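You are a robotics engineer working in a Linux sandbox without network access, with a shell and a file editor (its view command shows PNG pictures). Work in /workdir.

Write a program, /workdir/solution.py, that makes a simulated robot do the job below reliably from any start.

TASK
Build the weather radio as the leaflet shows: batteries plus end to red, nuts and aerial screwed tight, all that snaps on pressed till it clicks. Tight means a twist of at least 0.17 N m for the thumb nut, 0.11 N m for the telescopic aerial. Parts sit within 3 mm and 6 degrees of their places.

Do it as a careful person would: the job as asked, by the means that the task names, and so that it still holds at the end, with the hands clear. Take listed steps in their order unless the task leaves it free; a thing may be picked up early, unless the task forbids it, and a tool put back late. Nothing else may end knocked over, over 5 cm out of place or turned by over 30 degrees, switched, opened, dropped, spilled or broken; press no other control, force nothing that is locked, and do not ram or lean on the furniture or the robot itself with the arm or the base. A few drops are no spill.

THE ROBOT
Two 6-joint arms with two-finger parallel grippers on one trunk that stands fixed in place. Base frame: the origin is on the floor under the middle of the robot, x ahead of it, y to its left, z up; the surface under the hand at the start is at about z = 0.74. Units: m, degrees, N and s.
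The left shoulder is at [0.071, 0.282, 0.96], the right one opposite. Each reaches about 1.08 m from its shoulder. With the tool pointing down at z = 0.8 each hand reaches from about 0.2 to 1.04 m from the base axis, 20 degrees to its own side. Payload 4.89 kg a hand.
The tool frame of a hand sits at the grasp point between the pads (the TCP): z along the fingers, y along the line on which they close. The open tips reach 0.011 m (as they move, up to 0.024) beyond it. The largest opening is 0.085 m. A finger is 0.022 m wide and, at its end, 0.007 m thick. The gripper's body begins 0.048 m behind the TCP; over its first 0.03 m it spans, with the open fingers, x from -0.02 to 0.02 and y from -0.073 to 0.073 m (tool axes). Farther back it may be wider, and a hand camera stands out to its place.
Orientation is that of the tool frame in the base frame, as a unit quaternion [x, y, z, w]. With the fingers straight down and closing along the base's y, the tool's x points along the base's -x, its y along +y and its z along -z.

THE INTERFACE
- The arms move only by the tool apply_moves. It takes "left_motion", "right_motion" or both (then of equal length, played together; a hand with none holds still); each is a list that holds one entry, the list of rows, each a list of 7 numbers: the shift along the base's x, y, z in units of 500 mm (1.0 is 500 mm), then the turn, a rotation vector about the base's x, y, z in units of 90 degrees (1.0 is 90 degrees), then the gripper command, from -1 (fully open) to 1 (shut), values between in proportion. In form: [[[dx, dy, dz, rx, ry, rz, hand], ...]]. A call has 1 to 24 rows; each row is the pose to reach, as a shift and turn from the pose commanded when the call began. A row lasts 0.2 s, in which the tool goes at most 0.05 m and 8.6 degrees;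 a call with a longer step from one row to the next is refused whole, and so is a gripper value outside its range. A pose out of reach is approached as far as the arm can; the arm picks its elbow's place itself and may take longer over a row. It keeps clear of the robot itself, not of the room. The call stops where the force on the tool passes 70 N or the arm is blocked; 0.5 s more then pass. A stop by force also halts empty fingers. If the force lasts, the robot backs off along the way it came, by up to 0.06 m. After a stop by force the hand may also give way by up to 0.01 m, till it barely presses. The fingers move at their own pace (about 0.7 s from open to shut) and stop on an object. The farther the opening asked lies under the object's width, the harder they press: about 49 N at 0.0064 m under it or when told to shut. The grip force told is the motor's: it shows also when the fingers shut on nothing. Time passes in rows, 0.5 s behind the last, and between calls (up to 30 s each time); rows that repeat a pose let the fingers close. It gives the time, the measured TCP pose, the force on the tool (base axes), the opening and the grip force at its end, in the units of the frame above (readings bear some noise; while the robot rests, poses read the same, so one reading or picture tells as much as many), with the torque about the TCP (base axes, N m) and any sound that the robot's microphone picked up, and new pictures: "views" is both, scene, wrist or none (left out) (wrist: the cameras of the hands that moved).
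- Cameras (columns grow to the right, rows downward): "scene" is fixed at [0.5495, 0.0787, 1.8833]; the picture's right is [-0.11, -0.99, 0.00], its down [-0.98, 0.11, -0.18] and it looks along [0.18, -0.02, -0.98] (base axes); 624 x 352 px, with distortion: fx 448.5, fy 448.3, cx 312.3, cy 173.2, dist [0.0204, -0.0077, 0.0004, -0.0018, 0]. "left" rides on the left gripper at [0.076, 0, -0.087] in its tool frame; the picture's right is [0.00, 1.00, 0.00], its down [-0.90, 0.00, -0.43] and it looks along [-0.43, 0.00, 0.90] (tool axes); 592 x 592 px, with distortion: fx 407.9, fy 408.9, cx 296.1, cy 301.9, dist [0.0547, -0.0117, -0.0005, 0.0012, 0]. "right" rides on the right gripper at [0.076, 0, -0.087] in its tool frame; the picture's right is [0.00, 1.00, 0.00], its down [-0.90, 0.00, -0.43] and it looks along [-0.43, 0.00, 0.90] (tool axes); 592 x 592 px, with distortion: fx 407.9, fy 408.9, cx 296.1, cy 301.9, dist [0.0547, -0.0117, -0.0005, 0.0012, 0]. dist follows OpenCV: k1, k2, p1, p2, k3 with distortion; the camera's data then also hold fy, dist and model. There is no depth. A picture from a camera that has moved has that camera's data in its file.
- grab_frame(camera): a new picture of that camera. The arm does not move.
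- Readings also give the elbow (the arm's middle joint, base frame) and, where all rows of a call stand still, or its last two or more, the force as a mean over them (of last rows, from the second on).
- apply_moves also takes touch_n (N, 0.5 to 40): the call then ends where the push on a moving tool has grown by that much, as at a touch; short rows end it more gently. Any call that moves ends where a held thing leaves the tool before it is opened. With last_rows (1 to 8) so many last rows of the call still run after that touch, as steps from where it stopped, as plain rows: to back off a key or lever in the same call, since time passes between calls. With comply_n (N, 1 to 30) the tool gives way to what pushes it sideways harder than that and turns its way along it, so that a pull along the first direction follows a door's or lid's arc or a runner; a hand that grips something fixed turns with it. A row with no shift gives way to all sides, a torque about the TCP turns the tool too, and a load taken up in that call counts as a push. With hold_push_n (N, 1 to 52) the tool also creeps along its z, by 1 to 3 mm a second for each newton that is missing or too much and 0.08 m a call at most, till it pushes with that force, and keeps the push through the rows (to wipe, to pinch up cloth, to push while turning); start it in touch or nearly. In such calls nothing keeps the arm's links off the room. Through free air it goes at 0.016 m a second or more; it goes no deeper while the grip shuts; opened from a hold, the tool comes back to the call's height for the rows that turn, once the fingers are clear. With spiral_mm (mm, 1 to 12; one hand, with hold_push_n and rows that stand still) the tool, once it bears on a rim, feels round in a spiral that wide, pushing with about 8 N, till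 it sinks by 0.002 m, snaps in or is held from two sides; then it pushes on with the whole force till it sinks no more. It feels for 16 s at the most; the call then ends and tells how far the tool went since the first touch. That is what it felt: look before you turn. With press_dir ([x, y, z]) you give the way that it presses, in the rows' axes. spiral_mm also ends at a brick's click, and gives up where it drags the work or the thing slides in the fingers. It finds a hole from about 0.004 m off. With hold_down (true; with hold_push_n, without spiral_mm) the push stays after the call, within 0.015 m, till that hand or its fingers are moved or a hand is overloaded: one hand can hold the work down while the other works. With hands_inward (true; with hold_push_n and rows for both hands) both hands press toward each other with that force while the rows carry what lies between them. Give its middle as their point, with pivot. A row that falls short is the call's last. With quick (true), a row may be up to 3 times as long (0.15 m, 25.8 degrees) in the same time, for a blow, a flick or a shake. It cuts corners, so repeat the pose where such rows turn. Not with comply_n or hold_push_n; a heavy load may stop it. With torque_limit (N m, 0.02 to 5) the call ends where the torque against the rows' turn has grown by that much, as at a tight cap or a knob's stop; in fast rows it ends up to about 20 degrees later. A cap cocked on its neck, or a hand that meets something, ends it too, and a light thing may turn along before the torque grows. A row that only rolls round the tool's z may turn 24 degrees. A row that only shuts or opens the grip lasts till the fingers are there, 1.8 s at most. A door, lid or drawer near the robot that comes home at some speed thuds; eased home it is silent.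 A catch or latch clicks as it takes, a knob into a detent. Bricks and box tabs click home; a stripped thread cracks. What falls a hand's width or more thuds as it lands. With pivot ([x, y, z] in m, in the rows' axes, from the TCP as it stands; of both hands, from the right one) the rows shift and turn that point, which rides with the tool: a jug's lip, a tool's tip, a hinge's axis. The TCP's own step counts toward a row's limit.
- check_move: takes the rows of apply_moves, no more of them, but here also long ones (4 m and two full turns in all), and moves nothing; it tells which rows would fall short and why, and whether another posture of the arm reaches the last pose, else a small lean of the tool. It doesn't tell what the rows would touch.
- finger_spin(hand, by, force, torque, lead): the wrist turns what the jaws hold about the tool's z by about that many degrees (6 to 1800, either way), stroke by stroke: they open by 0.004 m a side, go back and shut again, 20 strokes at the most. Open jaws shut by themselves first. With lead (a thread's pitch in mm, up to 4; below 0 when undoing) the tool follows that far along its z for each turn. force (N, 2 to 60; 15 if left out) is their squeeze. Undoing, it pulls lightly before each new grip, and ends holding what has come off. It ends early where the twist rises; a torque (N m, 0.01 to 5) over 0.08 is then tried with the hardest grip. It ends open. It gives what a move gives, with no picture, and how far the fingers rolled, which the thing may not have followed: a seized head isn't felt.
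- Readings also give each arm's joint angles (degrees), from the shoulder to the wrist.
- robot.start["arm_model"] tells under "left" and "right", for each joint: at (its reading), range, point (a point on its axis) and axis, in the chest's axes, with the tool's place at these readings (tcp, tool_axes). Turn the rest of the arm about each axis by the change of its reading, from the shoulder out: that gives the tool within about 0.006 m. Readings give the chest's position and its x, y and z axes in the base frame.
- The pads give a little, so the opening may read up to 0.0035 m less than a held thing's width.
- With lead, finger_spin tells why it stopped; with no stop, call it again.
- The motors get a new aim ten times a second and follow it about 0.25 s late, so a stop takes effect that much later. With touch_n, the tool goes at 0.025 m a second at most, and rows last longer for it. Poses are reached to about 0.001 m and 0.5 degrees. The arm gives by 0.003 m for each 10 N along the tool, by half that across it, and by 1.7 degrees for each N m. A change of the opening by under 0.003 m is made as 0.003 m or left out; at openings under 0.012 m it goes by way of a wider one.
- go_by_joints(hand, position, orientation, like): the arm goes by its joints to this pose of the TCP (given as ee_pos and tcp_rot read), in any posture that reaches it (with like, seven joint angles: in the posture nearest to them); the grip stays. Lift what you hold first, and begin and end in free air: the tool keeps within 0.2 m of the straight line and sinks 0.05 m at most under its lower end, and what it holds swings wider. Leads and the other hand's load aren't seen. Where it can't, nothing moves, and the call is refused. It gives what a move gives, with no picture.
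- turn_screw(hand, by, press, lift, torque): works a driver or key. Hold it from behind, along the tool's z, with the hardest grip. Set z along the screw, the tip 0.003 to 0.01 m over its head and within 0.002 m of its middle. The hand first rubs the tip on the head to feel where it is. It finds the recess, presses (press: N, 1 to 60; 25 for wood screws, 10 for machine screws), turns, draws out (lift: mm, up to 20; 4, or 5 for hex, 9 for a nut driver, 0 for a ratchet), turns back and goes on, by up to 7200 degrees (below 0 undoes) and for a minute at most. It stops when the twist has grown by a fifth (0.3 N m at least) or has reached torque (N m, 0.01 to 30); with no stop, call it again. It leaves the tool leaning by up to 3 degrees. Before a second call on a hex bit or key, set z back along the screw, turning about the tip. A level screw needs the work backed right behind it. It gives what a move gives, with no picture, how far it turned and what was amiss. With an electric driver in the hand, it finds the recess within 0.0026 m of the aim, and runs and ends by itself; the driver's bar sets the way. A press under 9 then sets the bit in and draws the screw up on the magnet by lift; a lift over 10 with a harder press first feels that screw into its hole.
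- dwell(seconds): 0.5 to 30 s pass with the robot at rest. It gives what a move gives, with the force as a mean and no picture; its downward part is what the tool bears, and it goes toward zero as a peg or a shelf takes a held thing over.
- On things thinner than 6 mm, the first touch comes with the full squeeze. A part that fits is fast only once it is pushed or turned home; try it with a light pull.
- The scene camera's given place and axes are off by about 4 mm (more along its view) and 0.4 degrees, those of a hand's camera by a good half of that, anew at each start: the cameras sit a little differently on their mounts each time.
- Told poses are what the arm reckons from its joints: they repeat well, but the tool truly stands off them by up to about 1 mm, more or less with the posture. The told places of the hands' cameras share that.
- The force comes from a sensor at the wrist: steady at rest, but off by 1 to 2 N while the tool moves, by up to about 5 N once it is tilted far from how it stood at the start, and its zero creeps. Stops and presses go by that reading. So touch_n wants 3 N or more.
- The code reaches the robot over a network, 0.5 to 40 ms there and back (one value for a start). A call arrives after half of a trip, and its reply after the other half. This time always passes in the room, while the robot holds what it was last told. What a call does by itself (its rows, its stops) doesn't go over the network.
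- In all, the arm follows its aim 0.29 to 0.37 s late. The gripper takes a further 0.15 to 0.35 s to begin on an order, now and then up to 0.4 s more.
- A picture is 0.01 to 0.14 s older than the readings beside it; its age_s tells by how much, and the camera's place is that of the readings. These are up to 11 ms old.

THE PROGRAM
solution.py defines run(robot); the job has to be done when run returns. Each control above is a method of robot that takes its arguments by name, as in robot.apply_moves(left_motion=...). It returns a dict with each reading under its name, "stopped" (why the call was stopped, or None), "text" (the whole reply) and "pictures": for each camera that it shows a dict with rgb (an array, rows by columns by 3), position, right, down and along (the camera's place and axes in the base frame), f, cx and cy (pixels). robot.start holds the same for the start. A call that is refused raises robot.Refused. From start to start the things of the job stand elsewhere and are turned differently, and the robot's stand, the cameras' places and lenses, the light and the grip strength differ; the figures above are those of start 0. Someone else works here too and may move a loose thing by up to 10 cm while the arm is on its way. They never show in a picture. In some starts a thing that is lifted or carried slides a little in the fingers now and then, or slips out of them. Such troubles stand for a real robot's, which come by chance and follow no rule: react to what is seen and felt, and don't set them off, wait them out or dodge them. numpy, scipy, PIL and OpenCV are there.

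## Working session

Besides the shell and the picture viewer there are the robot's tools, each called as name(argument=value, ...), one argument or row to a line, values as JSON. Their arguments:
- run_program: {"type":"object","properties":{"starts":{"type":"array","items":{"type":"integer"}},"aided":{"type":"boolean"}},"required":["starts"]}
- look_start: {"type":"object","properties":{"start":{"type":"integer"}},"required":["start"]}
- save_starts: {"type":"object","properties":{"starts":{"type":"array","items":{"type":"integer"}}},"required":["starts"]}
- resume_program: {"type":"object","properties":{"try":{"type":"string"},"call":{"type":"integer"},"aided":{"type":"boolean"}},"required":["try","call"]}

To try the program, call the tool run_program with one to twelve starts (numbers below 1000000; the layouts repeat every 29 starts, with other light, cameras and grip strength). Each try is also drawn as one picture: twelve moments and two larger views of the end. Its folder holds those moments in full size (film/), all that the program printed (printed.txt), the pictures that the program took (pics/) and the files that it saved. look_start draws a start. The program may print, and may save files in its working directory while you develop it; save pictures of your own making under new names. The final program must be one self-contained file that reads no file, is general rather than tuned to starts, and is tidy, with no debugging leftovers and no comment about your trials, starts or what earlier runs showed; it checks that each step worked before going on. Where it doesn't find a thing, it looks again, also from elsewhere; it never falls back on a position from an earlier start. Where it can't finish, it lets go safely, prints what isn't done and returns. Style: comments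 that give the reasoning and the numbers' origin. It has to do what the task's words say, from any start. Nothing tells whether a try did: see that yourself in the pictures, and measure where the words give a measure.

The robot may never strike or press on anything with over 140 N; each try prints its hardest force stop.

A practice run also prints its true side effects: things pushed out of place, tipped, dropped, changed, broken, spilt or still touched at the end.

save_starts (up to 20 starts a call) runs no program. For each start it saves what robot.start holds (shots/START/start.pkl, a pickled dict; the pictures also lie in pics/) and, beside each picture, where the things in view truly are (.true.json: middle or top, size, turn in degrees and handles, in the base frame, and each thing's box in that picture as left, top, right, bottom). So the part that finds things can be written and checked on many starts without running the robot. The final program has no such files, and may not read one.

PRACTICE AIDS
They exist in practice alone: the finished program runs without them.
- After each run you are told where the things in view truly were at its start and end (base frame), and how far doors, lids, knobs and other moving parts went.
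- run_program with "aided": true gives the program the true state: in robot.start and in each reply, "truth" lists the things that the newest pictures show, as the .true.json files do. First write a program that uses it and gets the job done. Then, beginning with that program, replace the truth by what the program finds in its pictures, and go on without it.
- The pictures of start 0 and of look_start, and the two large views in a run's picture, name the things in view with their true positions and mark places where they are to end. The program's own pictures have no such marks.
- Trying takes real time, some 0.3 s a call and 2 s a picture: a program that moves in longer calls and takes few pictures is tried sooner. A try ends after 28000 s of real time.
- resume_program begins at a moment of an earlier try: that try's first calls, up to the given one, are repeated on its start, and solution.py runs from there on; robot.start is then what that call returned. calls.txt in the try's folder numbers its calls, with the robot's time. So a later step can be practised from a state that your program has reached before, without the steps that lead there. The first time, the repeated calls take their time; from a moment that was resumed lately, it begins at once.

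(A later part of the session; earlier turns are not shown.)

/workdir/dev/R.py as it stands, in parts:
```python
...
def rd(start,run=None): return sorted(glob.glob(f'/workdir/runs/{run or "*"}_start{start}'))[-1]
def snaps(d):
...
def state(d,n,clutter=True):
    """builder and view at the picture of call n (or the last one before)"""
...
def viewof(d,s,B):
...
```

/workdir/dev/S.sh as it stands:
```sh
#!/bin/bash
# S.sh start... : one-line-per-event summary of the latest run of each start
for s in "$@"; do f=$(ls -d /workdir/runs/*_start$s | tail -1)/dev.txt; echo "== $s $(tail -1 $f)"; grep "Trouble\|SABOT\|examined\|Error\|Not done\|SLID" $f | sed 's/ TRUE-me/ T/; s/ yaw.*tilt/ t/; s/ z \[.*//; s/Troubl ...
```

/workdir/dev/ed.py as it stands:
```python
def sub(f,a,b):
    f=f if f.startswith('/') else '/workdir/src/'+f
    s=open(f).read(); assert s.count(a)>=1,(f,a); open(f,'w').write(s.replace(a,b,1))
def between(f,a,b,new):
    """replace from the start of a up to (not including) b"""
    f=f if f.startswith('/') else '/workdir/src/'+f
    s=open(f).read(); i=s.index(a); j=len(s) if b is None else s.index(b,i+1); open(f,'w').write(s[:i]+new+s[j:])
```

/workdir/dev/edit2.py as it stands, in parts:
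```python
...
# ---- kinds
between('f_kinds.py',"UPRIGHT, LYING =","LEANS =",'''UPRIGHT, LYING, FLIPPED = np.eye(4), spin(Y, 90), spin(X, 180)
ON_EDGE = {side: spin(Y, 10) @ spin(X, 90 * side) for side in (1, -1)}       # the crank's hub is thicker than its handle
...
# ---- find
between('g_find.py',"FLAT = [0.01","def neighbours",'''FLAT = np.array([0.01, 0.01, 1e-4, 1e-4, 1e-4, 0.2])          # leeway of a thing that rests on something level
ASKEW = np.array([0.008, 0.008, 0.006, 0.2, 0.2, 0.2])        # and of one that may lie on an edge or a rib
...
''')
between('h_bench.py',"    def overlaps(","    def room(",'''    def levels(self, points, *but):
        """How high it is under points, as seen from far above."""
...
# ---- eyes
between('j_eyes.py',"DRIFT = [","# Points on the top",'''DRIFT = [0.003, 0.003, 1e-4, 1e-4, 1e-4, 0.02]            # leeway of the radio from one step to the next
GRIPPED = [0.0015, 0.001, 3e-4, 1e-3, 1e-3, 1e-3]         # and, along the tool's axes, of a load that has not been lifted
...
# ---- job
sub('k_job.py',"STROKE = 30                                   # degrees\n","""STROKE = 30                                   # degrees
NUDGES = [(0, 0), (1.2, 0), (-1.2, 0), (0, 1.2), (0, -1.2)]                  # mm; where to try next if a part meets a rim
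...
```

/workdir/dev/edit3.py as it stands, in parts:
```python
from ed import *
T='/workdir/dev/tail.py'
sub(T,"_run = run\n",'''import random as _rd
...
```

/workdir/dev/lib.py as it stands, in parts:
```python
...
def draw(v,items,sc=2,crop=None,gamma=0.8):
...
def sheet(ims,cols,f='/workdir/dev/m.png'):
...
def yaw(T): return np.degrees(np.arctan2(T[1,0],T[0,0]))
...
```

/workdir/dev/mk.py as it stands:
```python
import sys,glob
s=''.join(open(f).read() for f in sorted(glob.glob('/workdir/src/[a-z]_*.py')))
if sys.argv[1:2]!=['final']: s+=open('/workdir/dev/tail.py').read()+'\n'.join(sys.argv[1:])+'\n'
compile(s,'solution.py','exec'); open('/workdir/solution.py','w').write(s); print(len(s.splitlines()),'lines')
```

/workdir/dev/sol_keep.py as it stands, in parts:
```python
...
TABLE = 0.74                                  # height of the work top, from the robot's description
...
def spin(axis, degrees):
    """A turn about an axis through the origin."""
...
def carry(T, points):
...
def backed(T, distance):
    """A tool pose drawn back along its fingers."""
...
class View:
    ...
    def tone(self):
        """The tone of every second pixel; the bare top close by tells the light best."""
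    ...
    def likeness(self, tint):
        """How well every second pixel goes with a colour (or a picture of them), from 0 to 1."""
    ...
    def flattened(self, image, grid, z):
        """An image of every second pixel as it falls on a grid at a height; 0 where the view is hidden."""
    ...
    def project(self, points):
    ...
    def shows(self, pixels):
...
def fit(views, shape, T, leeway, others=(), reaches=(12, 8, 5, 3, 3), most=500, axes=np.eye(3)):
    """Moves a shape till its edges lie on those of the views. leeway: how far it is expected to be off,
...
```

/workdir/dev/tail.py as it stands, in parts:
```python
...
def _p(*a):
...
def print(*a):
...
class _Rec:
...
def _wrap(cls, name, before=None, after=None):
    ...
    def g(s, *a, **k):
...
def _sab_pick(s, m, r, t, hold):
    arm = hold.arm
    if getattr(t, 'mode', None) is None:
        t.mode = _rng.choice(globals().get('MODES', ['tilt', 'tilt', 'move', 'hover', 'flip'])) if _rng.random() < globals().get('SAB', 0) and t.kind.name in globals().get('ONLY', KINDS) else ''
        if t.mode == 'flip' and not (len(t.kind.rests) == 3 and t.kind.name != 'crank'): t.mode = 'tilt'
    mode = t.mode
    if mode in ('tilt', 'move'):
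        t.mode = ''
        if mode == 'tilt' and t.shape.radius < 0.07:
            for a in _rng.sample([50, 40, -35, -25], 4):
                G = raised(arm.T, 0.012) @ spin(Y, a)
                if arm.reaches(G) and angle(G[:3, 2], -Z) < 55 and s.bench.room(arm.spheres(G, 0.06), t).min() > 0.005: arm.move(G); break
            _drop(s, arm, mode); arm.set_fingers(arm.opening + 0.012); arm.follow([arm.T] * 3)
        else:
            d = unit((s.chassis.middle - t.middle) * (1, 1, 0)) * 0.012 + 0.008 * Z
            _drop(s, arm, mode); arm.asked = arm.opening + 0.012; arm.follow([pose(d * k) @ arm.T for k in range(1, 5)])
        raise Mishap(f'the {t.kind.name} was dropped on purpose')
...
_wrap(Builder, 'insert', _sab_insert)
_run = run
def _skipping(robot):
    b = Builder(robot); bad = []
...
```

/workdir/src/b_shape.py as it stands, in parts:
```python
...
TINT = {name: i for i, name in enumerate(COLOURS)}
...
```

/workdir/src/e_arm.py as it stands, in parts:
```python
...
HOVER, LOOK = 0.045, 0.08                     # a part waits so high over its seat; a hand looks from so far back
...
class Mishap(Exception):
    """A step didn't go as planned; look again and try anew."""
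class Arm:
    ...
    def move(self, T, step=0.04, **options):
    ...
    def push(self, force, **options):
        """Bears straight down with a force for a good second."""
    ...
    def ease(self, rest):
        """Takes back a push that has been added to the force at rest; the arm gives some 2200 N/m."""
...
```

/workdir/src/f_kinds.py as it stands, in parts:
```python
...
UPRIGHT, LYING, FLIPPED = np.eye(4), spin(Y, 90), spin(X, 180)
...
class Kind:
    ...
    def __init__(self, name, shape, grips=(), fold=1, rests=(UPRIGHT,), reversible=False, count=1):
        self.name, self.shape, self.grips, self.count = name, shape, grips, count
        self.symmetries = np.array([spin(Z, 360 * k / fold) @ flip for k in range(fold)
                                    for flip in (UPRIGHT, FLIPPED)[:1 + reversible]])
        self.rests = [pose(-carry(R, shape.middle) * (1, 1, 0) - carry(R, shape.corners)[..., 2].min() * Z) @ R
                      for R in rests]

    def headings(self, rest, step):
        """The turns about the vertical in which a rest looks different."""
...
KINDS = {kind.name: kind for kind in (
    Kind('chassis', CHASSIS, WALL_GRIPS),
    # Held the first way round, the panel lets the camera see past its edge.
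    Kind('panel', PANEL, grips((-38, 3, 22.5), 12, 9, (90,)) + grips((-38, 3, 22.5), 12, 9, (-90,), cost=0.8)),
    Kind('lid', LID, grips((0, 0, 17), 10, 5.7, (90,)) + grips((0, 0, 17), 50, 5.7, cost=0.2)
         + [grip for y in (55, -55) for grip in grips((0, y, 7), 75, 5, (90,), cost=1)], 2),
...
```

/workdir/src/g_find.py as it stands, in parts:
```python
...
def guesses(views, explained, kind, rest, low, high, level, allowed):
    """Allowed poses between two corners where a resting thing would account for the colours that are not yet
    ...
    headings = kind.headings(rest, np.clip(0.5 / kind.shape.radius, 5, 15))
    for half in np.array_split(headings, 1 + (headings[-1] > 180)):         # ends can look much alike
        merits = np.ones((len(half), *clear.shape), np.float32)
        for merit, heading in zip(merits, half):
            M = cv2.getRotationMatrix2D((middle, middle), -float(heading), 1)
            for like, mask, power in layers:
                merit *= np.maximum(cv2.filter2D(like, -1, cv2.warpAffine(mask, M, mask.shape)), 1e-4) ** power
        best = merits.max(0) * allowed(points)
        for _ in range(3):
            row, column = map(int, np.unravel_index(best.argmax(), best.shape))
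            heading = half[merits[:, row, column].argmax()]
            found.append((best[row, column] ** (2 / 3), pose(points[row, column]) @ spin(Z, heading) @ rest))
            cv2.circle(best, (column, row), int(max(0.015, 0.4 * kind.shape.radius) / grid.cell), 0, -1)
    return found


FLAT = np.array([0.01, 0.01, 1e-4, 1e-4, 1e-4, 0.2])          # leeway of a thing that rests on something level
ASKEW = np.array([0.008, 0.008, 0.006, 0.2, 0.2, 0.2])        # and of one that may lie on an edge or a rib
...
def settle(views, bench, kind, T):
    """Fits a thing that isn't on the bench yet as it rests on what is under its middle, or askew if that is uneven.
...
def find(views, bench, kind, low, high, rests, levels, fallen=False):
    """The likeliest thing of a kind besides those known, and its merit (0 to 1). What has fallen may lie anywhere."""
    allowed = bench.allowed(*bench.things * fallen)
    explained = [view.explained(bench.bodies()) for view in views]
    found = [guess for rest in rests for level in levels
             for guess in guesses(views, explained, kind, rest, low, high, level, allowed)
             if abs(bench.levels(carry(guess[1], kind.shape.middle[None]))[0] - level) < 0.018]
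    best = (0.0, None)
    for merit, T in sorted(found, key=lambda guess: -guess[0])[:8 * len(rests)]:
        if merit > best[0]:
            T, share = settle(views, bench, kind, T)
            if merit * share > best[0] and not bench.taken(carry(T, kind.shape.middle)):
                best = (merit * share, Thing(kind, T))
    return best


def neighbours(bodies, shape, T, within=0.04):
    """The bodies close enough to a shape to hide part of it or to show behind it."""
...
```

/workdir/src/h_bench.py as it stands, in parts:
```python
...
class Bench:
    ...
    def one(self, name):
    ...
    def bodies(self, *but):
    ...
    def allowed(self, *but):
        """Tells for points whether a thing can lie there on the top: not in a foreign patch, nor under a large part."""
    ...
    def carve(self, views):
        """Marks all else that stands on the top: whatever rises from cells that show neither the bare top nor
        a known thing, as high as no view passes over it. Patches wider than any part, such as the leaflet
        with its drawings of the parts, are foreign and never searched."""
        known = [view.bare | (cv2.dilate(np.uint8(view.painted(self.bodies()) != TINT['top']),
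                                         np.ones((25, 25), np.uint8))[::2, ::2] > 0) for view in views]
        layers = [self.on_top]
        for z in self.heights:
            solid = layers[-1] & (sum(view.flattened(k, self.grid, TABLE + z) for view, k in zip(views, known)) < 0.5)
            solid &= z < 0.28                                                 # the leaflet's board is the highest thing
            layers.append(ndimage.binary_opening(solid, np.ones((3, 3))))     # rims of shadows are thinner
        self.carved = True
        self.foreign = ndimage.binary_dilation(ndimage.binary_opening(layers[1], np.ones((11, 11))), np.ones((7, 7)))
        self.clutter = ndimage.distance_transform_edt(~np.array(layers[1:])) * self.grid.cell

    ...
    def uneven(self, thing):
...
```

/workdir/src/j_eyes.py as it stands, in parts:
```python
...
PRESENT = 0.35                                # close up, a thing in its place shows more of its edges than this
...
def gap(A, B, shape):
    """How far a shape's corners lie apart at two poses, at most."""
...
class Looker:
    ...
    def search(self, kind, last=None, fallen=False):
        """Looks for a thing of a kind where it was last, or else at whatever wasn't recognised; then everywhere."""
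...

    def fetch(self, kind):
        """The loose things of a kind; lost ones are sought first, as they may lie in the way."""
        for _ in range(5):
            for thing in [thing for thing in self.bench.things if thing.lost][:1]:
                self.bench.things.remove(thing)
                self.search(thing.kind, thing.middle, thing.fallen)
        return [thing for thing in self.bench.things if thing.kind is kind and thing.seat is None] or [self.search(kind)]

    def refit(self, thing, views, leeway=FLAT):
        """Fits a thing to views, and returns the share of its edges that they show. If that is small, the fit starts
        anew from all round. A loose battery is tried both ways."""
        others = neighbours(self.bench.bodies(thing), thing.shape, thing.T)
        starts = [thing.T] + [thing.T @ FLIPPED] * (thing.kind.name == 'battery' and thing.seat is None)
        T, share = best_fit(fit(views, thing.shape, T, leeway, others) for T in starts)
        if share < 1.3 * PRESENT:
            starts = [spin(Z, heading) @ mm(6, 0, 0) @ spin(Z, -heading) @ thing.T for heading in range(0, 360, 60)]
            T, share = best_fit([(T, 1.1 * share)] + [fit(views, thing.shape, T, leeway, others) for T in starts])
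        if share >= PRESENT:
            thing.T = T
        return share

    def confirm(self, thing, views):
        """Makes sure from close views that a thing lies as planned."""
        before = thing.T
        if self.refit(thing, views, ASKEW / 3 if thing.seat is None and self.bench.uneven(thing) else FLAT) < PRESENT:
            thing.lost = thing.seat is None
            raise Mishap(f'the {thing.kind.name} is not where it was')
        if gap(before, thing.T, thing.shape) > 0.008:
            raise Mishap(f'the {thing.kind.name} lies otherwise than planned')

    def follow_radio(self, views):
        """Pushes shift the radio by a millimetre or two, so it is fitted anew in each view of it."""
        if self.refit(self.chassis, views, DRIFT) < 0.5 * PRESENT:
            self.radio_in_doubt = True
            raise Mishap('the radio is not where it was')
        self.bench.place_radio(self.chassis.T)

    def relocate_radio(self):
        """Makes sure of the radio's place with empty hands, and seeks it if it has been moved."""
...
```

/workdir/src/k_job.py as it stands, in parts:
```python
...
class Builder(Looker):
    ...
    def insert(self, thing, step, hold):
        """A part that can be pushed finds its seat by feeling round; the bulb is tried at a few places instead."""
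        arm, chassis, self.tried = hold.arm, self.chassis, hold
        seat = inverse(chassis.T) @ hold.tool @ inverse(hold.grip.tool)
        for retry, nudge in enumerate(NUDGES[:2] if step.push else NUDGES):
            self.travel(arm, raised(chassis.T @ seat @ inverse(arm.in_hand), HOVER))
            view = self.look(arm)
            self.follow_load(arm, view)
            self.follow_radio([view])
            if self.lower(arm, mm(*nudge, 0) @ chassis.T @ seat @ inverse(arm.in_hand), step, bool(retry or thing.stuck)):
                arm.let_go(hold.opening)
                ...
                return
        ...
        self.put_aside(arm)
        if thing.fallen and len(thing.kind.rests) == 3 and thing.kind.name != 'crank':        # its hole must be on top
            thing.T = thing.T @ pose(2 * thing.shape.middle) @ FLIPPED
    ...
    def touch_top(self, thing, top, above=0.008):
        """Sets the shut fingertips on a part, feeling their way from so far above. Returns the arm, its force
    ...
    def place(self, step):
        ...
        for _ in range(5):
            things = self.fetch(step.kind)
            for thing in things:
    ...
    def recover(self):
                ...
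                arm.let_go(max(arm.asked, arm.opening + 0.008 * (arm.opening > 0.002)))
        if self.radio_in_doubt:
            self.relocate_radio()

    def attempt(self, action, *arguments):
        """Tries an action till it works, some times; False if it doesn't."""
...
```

View /workdir/dev/m.png

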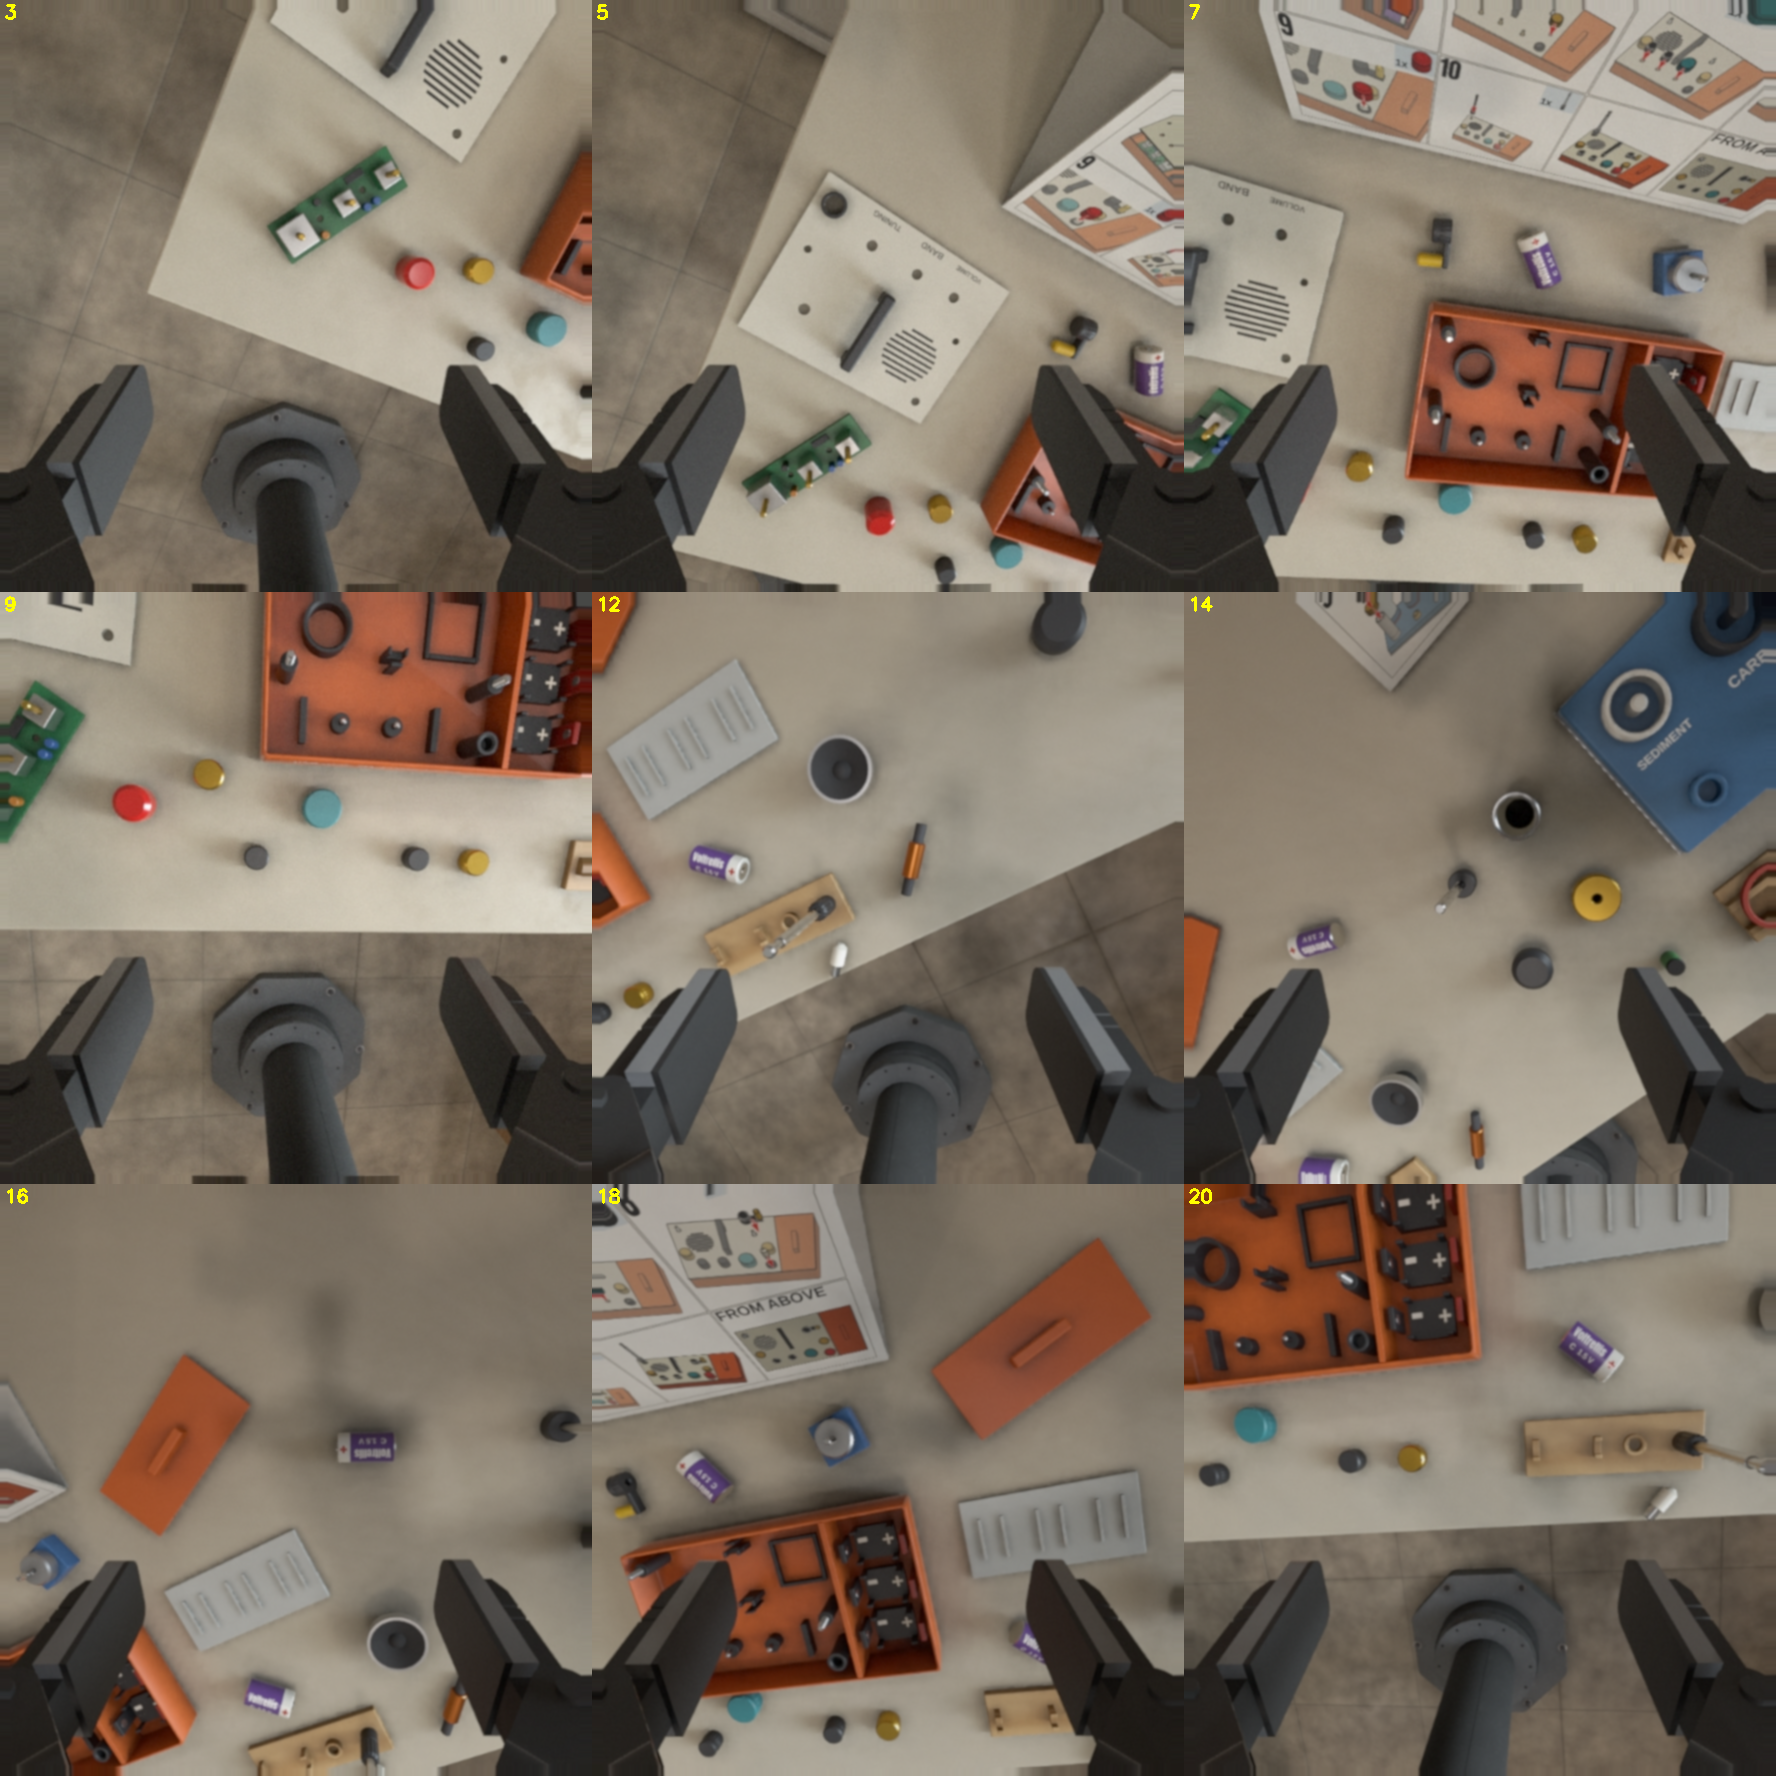

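```bash
cd /workdir/dev; export OPENBLAS_NUM_THREADS=1; cat > a1.py <<'E'
from R import *
d=rd(99); B,v=state(d,38); b=B.bench
b.things.remove(b.one('bulb'))
views=[viewof(d,s['n'],B) for s in snaps(d)[:9]]
for v in views: v.T=v.told@v.arm.mount_error
kind=KINDS['bulb']; print(b.low,b.high)
explained=[v.explained(b.bodies()) for v in views]
G=guesses(views,explained,kind,kind.rests[0],b.low-.01,b.high+.01,TABLE,b.allowed())
for m,T in G:
    T2,sh=settle(views,b,kind,T); print(round(m,2),np.round(carry(T,kind.shape.middle),3),round(yaw(T@spin(Y,-90))),'->',np.round(carry(T2,kind.shape.middle),3),round(sh,2))
G=guesses(views,explained,kind,kind.rests[0],(.55,-.4),(.7,-.2),TABLE,b.allowed())
for m,T in G:
    T2,sh=settle(views,b,kind,T); print(round(m,2),np.round(carry(T,kind.shape.middle),3),round(yaw(T@spin(Y,-90))),'->',np.round(carry(T2,kind.shape.middle),3),round(sh,2))
m,T=max(G,key=lambda g:g[0]); T2,sh=settle(views,b,kind,T)
ims=[]
for v in views:
    if v.shows(v.project(carry(T2,kind.shape.middle))):
        ims.append(draw(v,[(kind.shape,T2)],6,200)); c=np.int32(v.project(carry(T2,kind.shape.middle))/2)
        for f in (v.likeness(TINT['glass']),v.likeness(TINT['steel']),v.explained(b.bodies())):
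            ims.append(np.dstack([cv2.resize(np.uint8(255*np.pad(f,17)[c[1]:c[1]+34,c[0]:c[0]+34]),(400,400),interpolation=0)]*3))
        p=np.int32(v.project(carry(T2,[0,0,.021]))/2); print('tone',v.tone[p[1],p[0]])
sheet(ims,4)
E
python a1.py
```

```text
Traceback (most recent call last):
  File "/workdir/dev/a1.py", line 3, in <module>
    b.things.remove(b.one('bulb'))
    ~~~~~~~~~~~~~~~^^^^^^^^^^^^^^^
ValueError: list.remove(x): x not in list
```

View /workdir/dev/m.png

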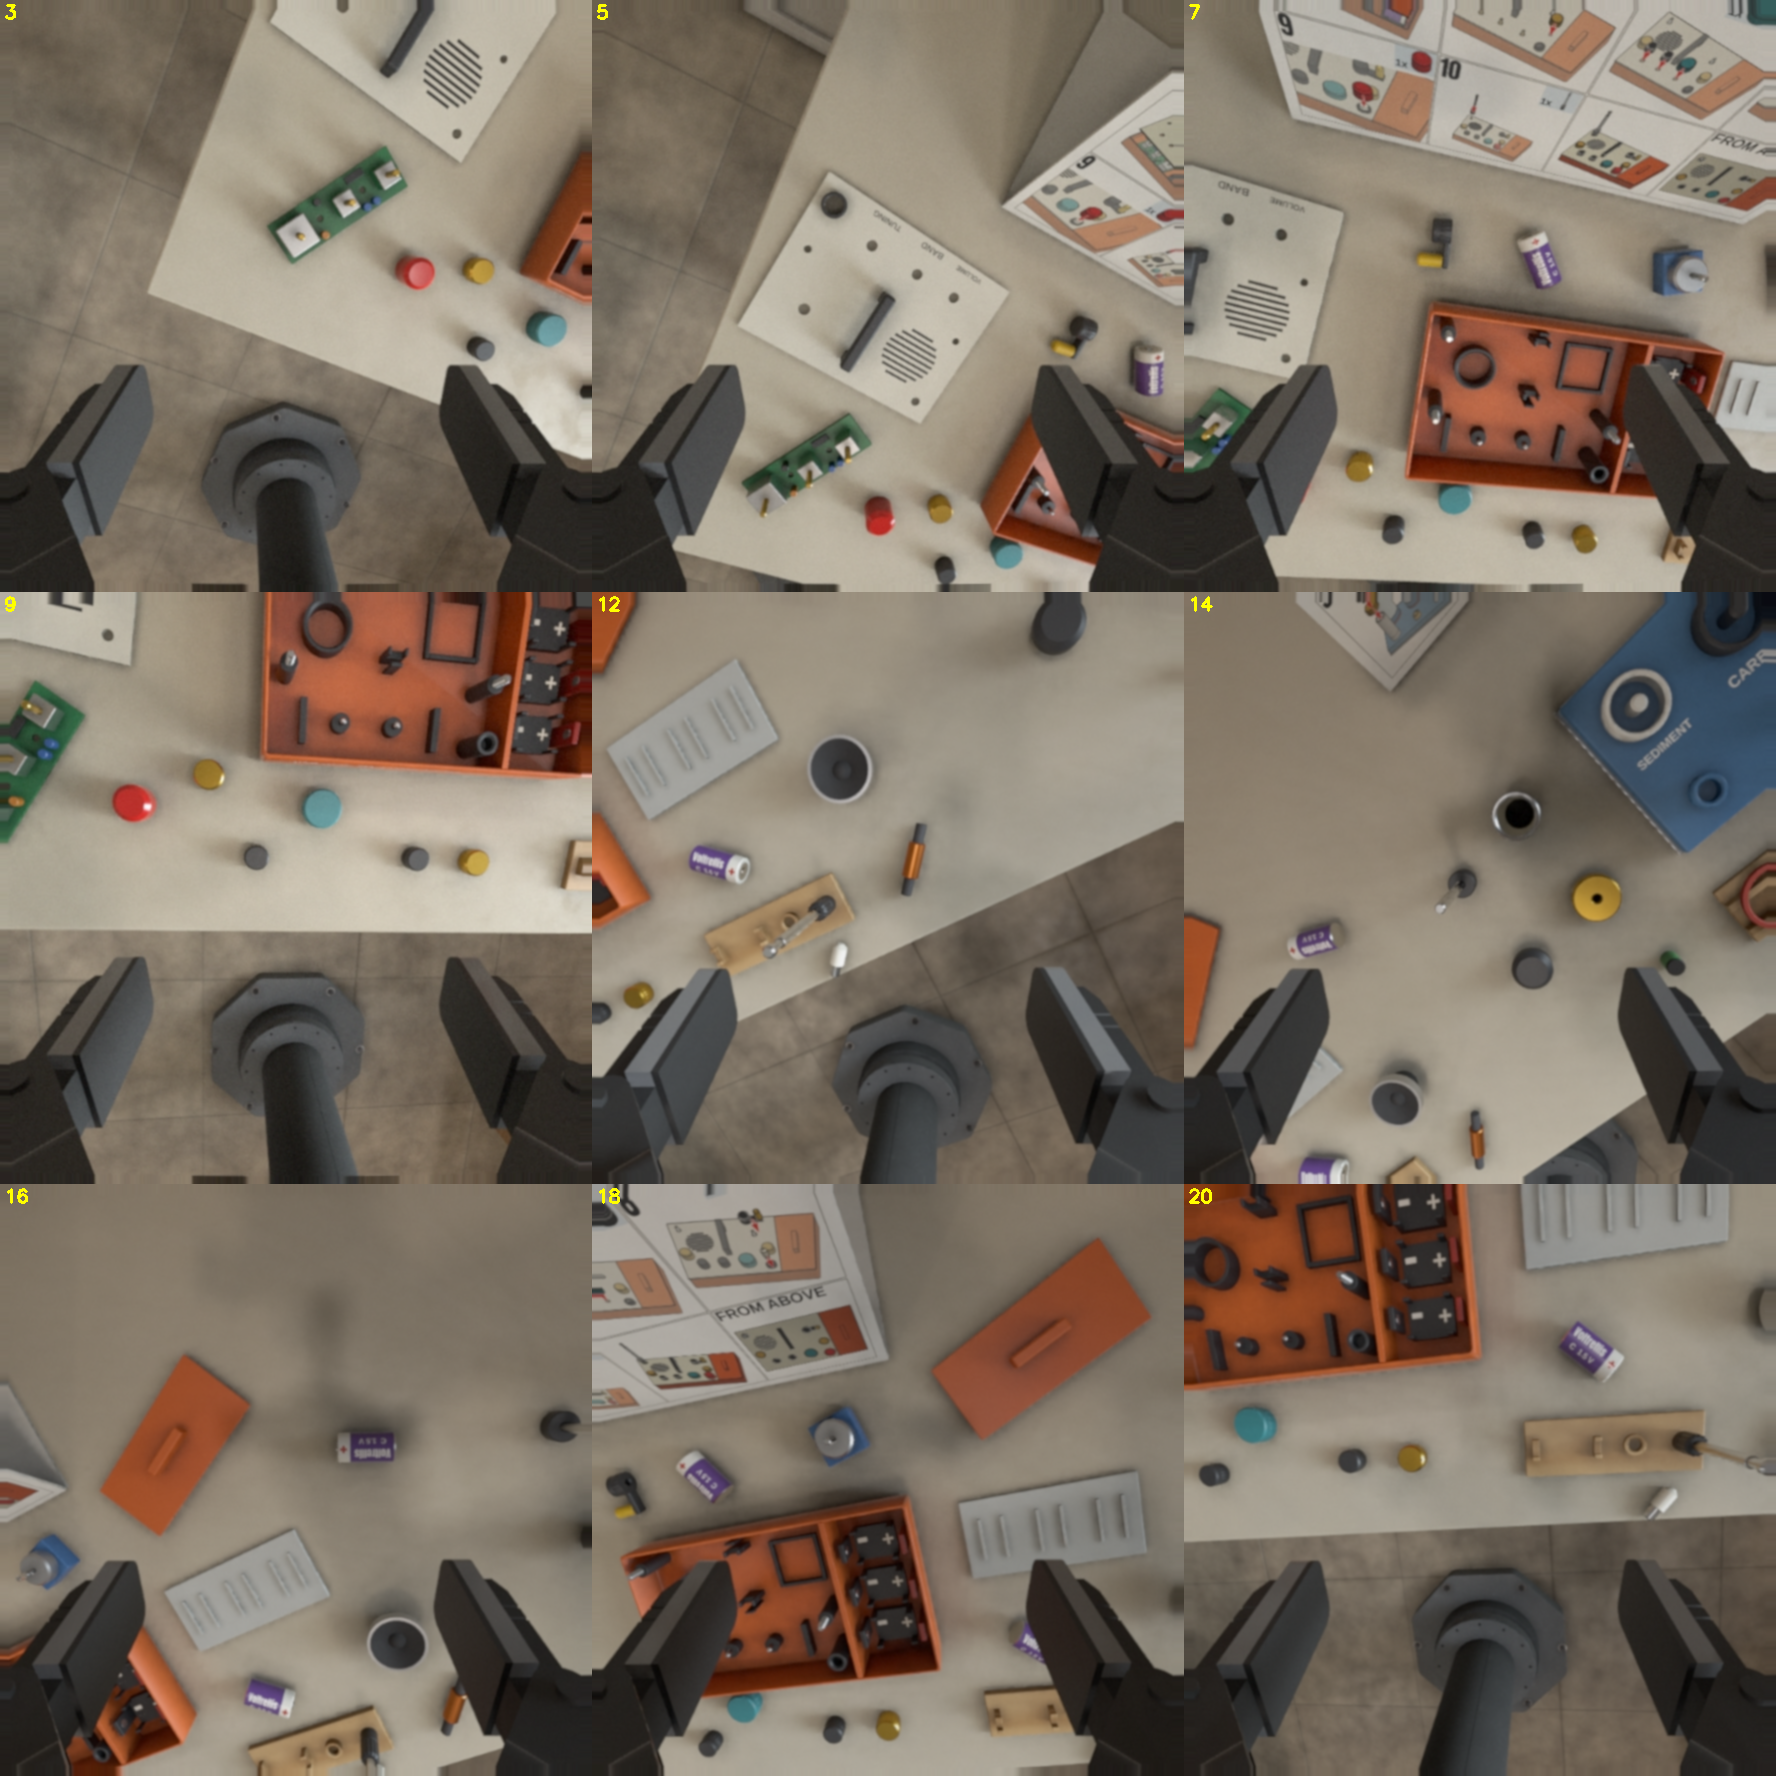

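```bash
cd /workdir/dev; export OPENBLAS_NUM_THREADS=1; sed -i "/b.things.remove/d" a1.py; python a1.py && python -c "
import cv2; m=cv2.imread('m.png'); cv2.imwrite('m.png',cv2.resize(m,None,fx=.6,fy=.6))"
```

```text
[ 0.576 -0.7  ] [1.2   0.456]
0.69 [ 1.038 -0.66   0.747] 0 -> [ 1.039 -0.661  0.747] 0.27
0.69 [ 1.098 -0.658  0.747] 0 -> [ 1.106 -0.657  0.747] 0.33
0.67 [ 1.028 -0.67   0.747] 75 -> [ 1.028 -0.67   0.747] 0.22
0.7 [ 1.098 -0.658  0.747] 180 -> [ 1.099 -0.657  0.747] 0.36
0.68 [ 1.038 -0.662  0.747] -165 -> [ 1.039 -0.661  0.747] 0.32
0.67 [ 1.028 -0.672  0.747] -90 -> [ 1.029 -0.67   0.747] 0.26
0.61 [ 0.602 -0.232  0.747] 120 -> [ 0.59  -0.234  0.747] 0.18
0.6 [ 0.592 -0.222  0.747] 105 -> [ 0.59  -0.223  0.747] 0.18
0.59 [ 0.598 -0.296  0.747] 150 -> [ 0.605 -0.298  0.747] 0.37
0.65 [ 0.596 -0.294  0.747] -45 -> [ 0.597 -0.292  0.747] 0.7
0.61 [ 0.602 -0.232  0.747] -60 -> [ 0.607 -0.232  0.747] 0.06
0.6 [ 0.592 -0.222  0.747] -75 -> [ 0.589 -0.224  0.747] 0.18
tone [ 0.39389533 -0.04184006 -0.09666592]
tone [-0.03636667  0.02354266  0.01096899]
```

```bash
cd /workdir/dev; export OPENBLAS_NUM_THREADS=1; python - <<'E'
from ed import *
sub('g_find.py',"        for _ in range(3):\n            row, column","        for _ in range(7):\n            row, column")
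sub('g_find.py',"[:8 * len(rests)]","[:14 * len(rests)]")
sub('h_bench.py',"""        a known thing, as high as no view passes over it. Patches wider""","""        a known thing, as high as no view passes over it, tapering by a cell in twelve. Patches wider""")
sub('h_bench.py',"""        for z in self.heights:
            solid = layers[-1] & (sum(view.flattened(k, self.grid, TABLE + z) for view, k in zip(views, known)) < 0.5)
""","""        for layer, z in enumerate(self.heights):
            solid = ndimage.binary_erosion(layers[-1]) if layer % 12 == 11 else layers[-1].copy()
            solid &= sum(view.flattened(k, self.grid, TABLE + z) for view, k in zip(views, known)) < 0.5
""")
between('j_eyes.py',"    def fetch(self, kind):","    def refit(",'''    def seek_lost(self):
        """Lost things are sought at once, as they may lie in the way. A search can show that others are gone too."""
        for _ in range(5):
            for thing in [thing for thing in self.bench.things if thing.lost][:1]:
                self.bench.things.remove(thing)
                self.search(thing.kind, thing.middle, thing.fallen)

    def loose(self, kind):
        return [thing for thing in self.bench.things if thing.kind is kind and thing.seat is None] or [self.search(kind)]

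''')
between('j_eyes.py',"    def confirm(self","    def follow_radio(",'''    def confirm(self, thing, views):
        """Makes sure from close views that a thing lies as planned, and that the last of them still shows it."""
        before, others = thing.T, neighbours(self.bench.bodies(thing), thing.shape, thing.T)
        share = self.refit(thing, views, ASKEW / 3 if thing.seat is None and self.bench.uneven(thing) else FLAT)
        gone = share < PRESENT or fit(views[-1:], thing.shape, thing.T, FLAT / 10, others, [3])[1] < 0.55 * share
        if gone or gap(before, thing.T, thing.shape) > 0.008:
            thing.lost = thing.seat is None and (gone or share < 1.6 * PRESENT)       # part of it may fit by chance
            raise Mishap(f'the {thing.kind.name} is not where it was')

''')
sub('k_job.py',"things = self.fetch(step.kind)","things = self.loose(step.kind)")
sub('k_job.py',"""        if self.radio_in_doubt:
            self.relocate_radio()
""","""        if self.radio_in_doubt:
            self.relocate_radio()
        self.seek_lost()
""")
sub('k_job.py',"if thing.fallen and len(thing.kind.rests) == 3 and thing.kind.name != 'crank':        # its hole must be on top","if thing.fallen and thing.kind.flips:             # it may well have its hole on top")
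sub('f_kinds.py',"""                      for R in rests]
""","""                      for R in rests]
        self.flips = any(R is FLIPPED for R in rests)
""")
sub('/workdir/dev/tail.py',"not (len(t.kind.rests) == 3 and t.kind.name != 'crank')","not t.kind.flips")
E
grep -n "lost" ../src/*.py; cat q1.py | head -30; ls; sed -n 1,60p s8.py
```

```text
../src/e_arm.py:80:            load.lost = load.fallen = True
../src/f_kinds.py:105:        self.lost = False                     # it isn't where it was last seen
../src/j_eyes.py:159:                thing.lost = self.refit(thing, views) < PRESENT
../src/j_eyes.py:161:    def seek_lost(self):
../src/j_eyes.py:164:            for thing in [thing for thing in self.bench.things if thing.lost][:1]:
../src/j_eyes.py:190:            thing.lost = thing.seat is None and (gone or share < 1.6 * PRESENT)       # part of it may fit by chance
../src/k_job.py:153:        thing.seat, thing.lost, thing.fallen = None, True, True
../src/k_job.py:299:        self.seek_lost()
from R import *
for d in sorted(glob.glob('/workdir/runs/*_start*')):
    if not os.path.exists(d+'/snaps.pkl'): continue
    prev=None; out=[]
    for s in snaps(d):
        a=s['arms'][s['side']=='right']
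        if a['load'] is None: prev=None; continue
        name,T=s['things'][a['load']][:2]; k=KINDS[name]
        c=[x for x in s['truth'] or () if x['name']==TRUE.get(name,name)]
        if not c: continue
        mid=carry(T,k.shape.middle); x=min(c,key=lambda x:np.linalg.norm(np.array(x['centre'])-mid))
        p=carry(inverse(a['T']),np.array(x['centre']))*1000
        if prev is not None and prev[0]==name:
            dd=p-prev[1]
            if np.abs(dd).max()>1.9 or abs(x['tilt']-prev[2])>1.5: out.append(f"{s['n']} {name} d{dd.round(0)} tilt {prev[2]}->{x['tilt']}")
        prev=(name,p,x['tilt'])
    print(d[-11:],'; '.join(out))
G0.pkl
L.sh
M0.pkl
M1.pkl
R.py
S.sh
a1.py
ba.py
ba2.py
base.py
ch.pkl
crop.py
data.py
e1.py
e10.py
e2.py
e3.py
e4.py
e5.py
e6.py
e7.py
e8.py
e9.py
ed.py
edit1.py
edit2.py
edit3.py
geo.py
lib.py
m.png
m1.png
mk.py
mont.py
mos.py
ortho.py
p1.py
p2.py
p3.py
p4.py
p5.py
p6.py
q1.py
q2.py
q3.py
q4.py
q5.py
q6.py
q7.py
q8.py
q9.py
s1.py
s2.py
s3.py
s4.py
s5.py
s6.py
s7.py
s8.py
shapes0.py
side.py
sol_keep.py
src_bak1
stats.py
t1.py
t2.py
t3.py
t4.py
t5.py
t6.py
tail.py
truth.pkl
v.py
x.py
z1.py
z2.py
z3.py
z4.py
z5.py
z6.py
z7.py
from lib import *
cv2.setNumThreads(1)
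TR=load('truth.pkl'); k=KINDS['chassis']
for l in map(int,sys.argv[1:]):
    arms,V,Cv=survey_views(l); B=top_bounds(V); t=TR[l][0]
    G=sorted(guesses(V,[v.explained([]) for v in V],k,k.rests[0],B[0],B[1],TABLE),key=lambda g:-g[0])[:3]
    e=lambda T:f"{np.round((T[:2,3]-t['centre'][:2])*1000)} {(yaw(T)-t['yaw']+180)%360-180:.0f}"
    print(l,*[f"{m:.2f} {e(T)} -> {e(T2)} {s:.2f} |" for m,T in G for T2,s in [fit(V,k.shape,T,FLAT,(),(21,8,5,3),200)]])
```

```bash
cd /workdir/dev; python - <<'E'
from ed import *
sub('/workdir/dev/tail.py',"_run = run\n",'''def _pressall(s, m, r, t, st, arm):
    top = {'dynamo': 53, 'loudspeaker': 32.8, 'tuner board': 41, 'ferrite rod': 7.7, 'panel': 4}.get(t.kind.name)
    if top and 'PRESSALL' in globals():
        arm, rest, high = s.touch_top(t, top)
        for force in (15, 30, 45, 52): arm.push(force)
        arm.ease(rest); arm.move(backed(arm.T, LOOK), 0.02); _p('PRESSALL', t.kind.name, s.sounds); s.touch_top(t, top); arm.move(backed(arm.T, LOOK), 0.02)
_wrap(Builder, 'inspect', None, _pressall)
_run = run
''')
E
python mk.py STOP_AT=8 PRESSALL=1
```

```text
1979 lines
```

run_program(
  starts=[116],
  aided=true,
)

```text
start 116: the program ran to its end; ended at 2559 s after 983 calls; force stops 0; side effects: none; picture: runs/025_start116/film.png
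truly, at the start (base frame, m): radio chassis middle [0.815, 0.045, 0.769], turned -90.0 degrees; loudspeaker middle [0.684, 0.011, 0.756], turned -25.0 degrees; dynamo middle [0.741, -0.285, 0.766], turned 19.0 degrees; tuner board middle [0.684, 0.426, 0.76], turned 171.0 degrees; radio panel middle [0.875, 0.357, 0.754], turned 72.0 degrees; ferrite rod middle [0.714, -0.365, 0.748], turned 44.0 degrees; radio battery middle [0.953, 0.077, 0.753], turned -106.0 degrees; radio battery middle [0.677, 0.078, 0.753], turned 178.0 degrees; radio battery middle [0.884, -0.364, 0.753], turned 33.0 degrees; battery lid middle [0.945, -0.215, 0.752], turned 0.0 degrees; thumb nut middle [0.616, -0.004, 0.748], turned -154.0 degrees; thumb nut middle [0.734, -0.2, 0.748], turned 36.0 degrees; telescopic aerial middle [0.664, -0.248, 0.815], turned -80.0 degrees; small knob middle [0.954, -0.028, 0.749], turned -105.0 degrees; small knob middle [0.95, 0.171, 0.749], turned -15.0 degrees; tuning knob middle [0.612, 0.112, 0.749], turned 38.0 degrees
truly, at the end (base frame, m): radio chassis middle [0.815, 0.045, 0.769], turned -90.0 degrees; loudspeaker middle [0.84, 0.136, 0.762], turned -96.0 degrees; dynamo middle [0.852, 0.026, 0.772], turned 0.0 degrees; tuner board middle [0.77, 0.093, 0.778], turned -90.0 degrees; radio panel middle [0.875, 0.357, 0.754], turned 72.0 degrees; ferrite rod middle [0.85, 0.08, 0.767], turned 0.0 degrees; radio battery middle [0.815, -0.056, 0.767], turned -91.0 degrees; radio battery middle [0.772, -0.056, 0.767], turned -90.0 degrees; radio battery middle [0.875, -0.366, 0.765], turned 36.0 degrees; battery lid middle [0.945, -0.215, 0.752], turned 0.0 degrees; thumb nut middle [0.616, -0.004, 0.748], turned -154.0 degrees; thumb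 nut middle [0.734, -0.2, 0.748], turned 36.0 degrees; telescopic aerial middle [0.664, -0.248, 0.815], turned -80.0 degrees; small knob middle [0.954, -0.028, 0.749], turned -105.0 degrees; small knob middle [0.95, 0.171, 0.749], turned -15.0 degrees; tuning knob middle [0.612, 0.112, 0.749], turned 38.0 degrees
Not done: battery, panel
```

```bash
cd /workdir; dev/S.sh 116 | head -50; grep "PRESSALL\|top high\|STEP" runs/025_start116/dev.txt | head -50
```

```text
== 116 [983] END cpu 236
[157] SLID [0.9 0 2.1][0 0.6 -0.1] T [0 0 0] t 0
[193] ! battery slipped out of the fingers.
[205] examined battery False [0.873 -0.365 0.765] up [0 0 1.0] T [2.0 -1.0 0] t 90
[215] examined battery False [0.873 -0.364 0.765] up [0 0 1.0] T [2.0 -2.0 0] t 90
[263] Trouble: no battery was found.
[374] examined battery False [0.875 -0.366 0.765] up [0 0 1.0] T [0 0 0] t 90
[384] Trouble: no battery was found.
[436] Trouble: no battery was found.
[484] examined battery False [0.873 -0.365 0.765] up [0 0 1.0] T [2.0 -1.0 0] t 90
[494] Trouble: no battery was found.
[546] Trouble: no battery was found.
[598] Trouble: no battery was found.
[647] examined battery False [0.873 -0.365 0.765] up [0 0 1.0] T [2.0 -1.0 0] t 90
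[657] Trouble: no battery was found.
[709] Trouble: no battery was found.
[761] Trouble: no battery was found.
[809] examined battery False [0.872 -0.364 0.765] up [0 0 1.0] T [3.0 -2.0 0] t 90
[819] Trouble: no battery was found.
[872] Trouble: no battery was found.
[924] Trouble: no battery was found.
[972] examined battery False [0.873 -0.365 0.765] up [0 0 1.0] T [2.0 -1.0 0] t 90
[982] Trouble: no battery was found.
[983] Not done: battery, panel
[33] STEP 0 dynamo cpu 24 t 74
[58]   top high -0.4 z 822.6
[66] PRESSALL dynamo []
[70]   top high -0.4 z 822.6
[71] STEP 1 loudspeaker cpu 25 t 151
[96]   top high -0.5 z 802.8
[103] PRESSALL loudspeaker []
[107]   top high -0.5 z 802.8
[108] STEP 2 tuner board cpu 26 t 213
[132]   top high -0.6 z 823.0
[139] PRESSALL tuner board []
[143]   top high -1.0 z 822.6
[144] STEP 3 ferrite rod cpu 27 t 268
[170]   top high 0.1 z 798.4
[179] PRESSALL ferrite rod []
[183]   top high -0.1 z 798.2
[184] STEP 4 battery cpu 28 t 329
[263] STEP 4 battery cpu 48 t 529
[286] STEP 5 battery cpu 49 t 570
[325] STEP 6 battery cpu 51 t 642
[384] STEP 6 battery cpu 65 t 807
[436] STEP 6 battery cpu 80 t 960
[494] STEP 6 battery cpu 95 t 1122
[546] STEP 6 battery cpu 109 t 1278
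[598] STEP 6 battery cpu 125 t 1434
[657] STEP 6 battery cpu 141 t 1599
[709] STEP 6 battery cpu 157 t 1756
[761] STEP 6 battery cpu 172 t 1912
[819] STEP 6 battery cpu 188 t 2076
[872] STEP 6 battery cpu 204 t 2234
[924] STEP 6 battery cpu 219 t 2389
```

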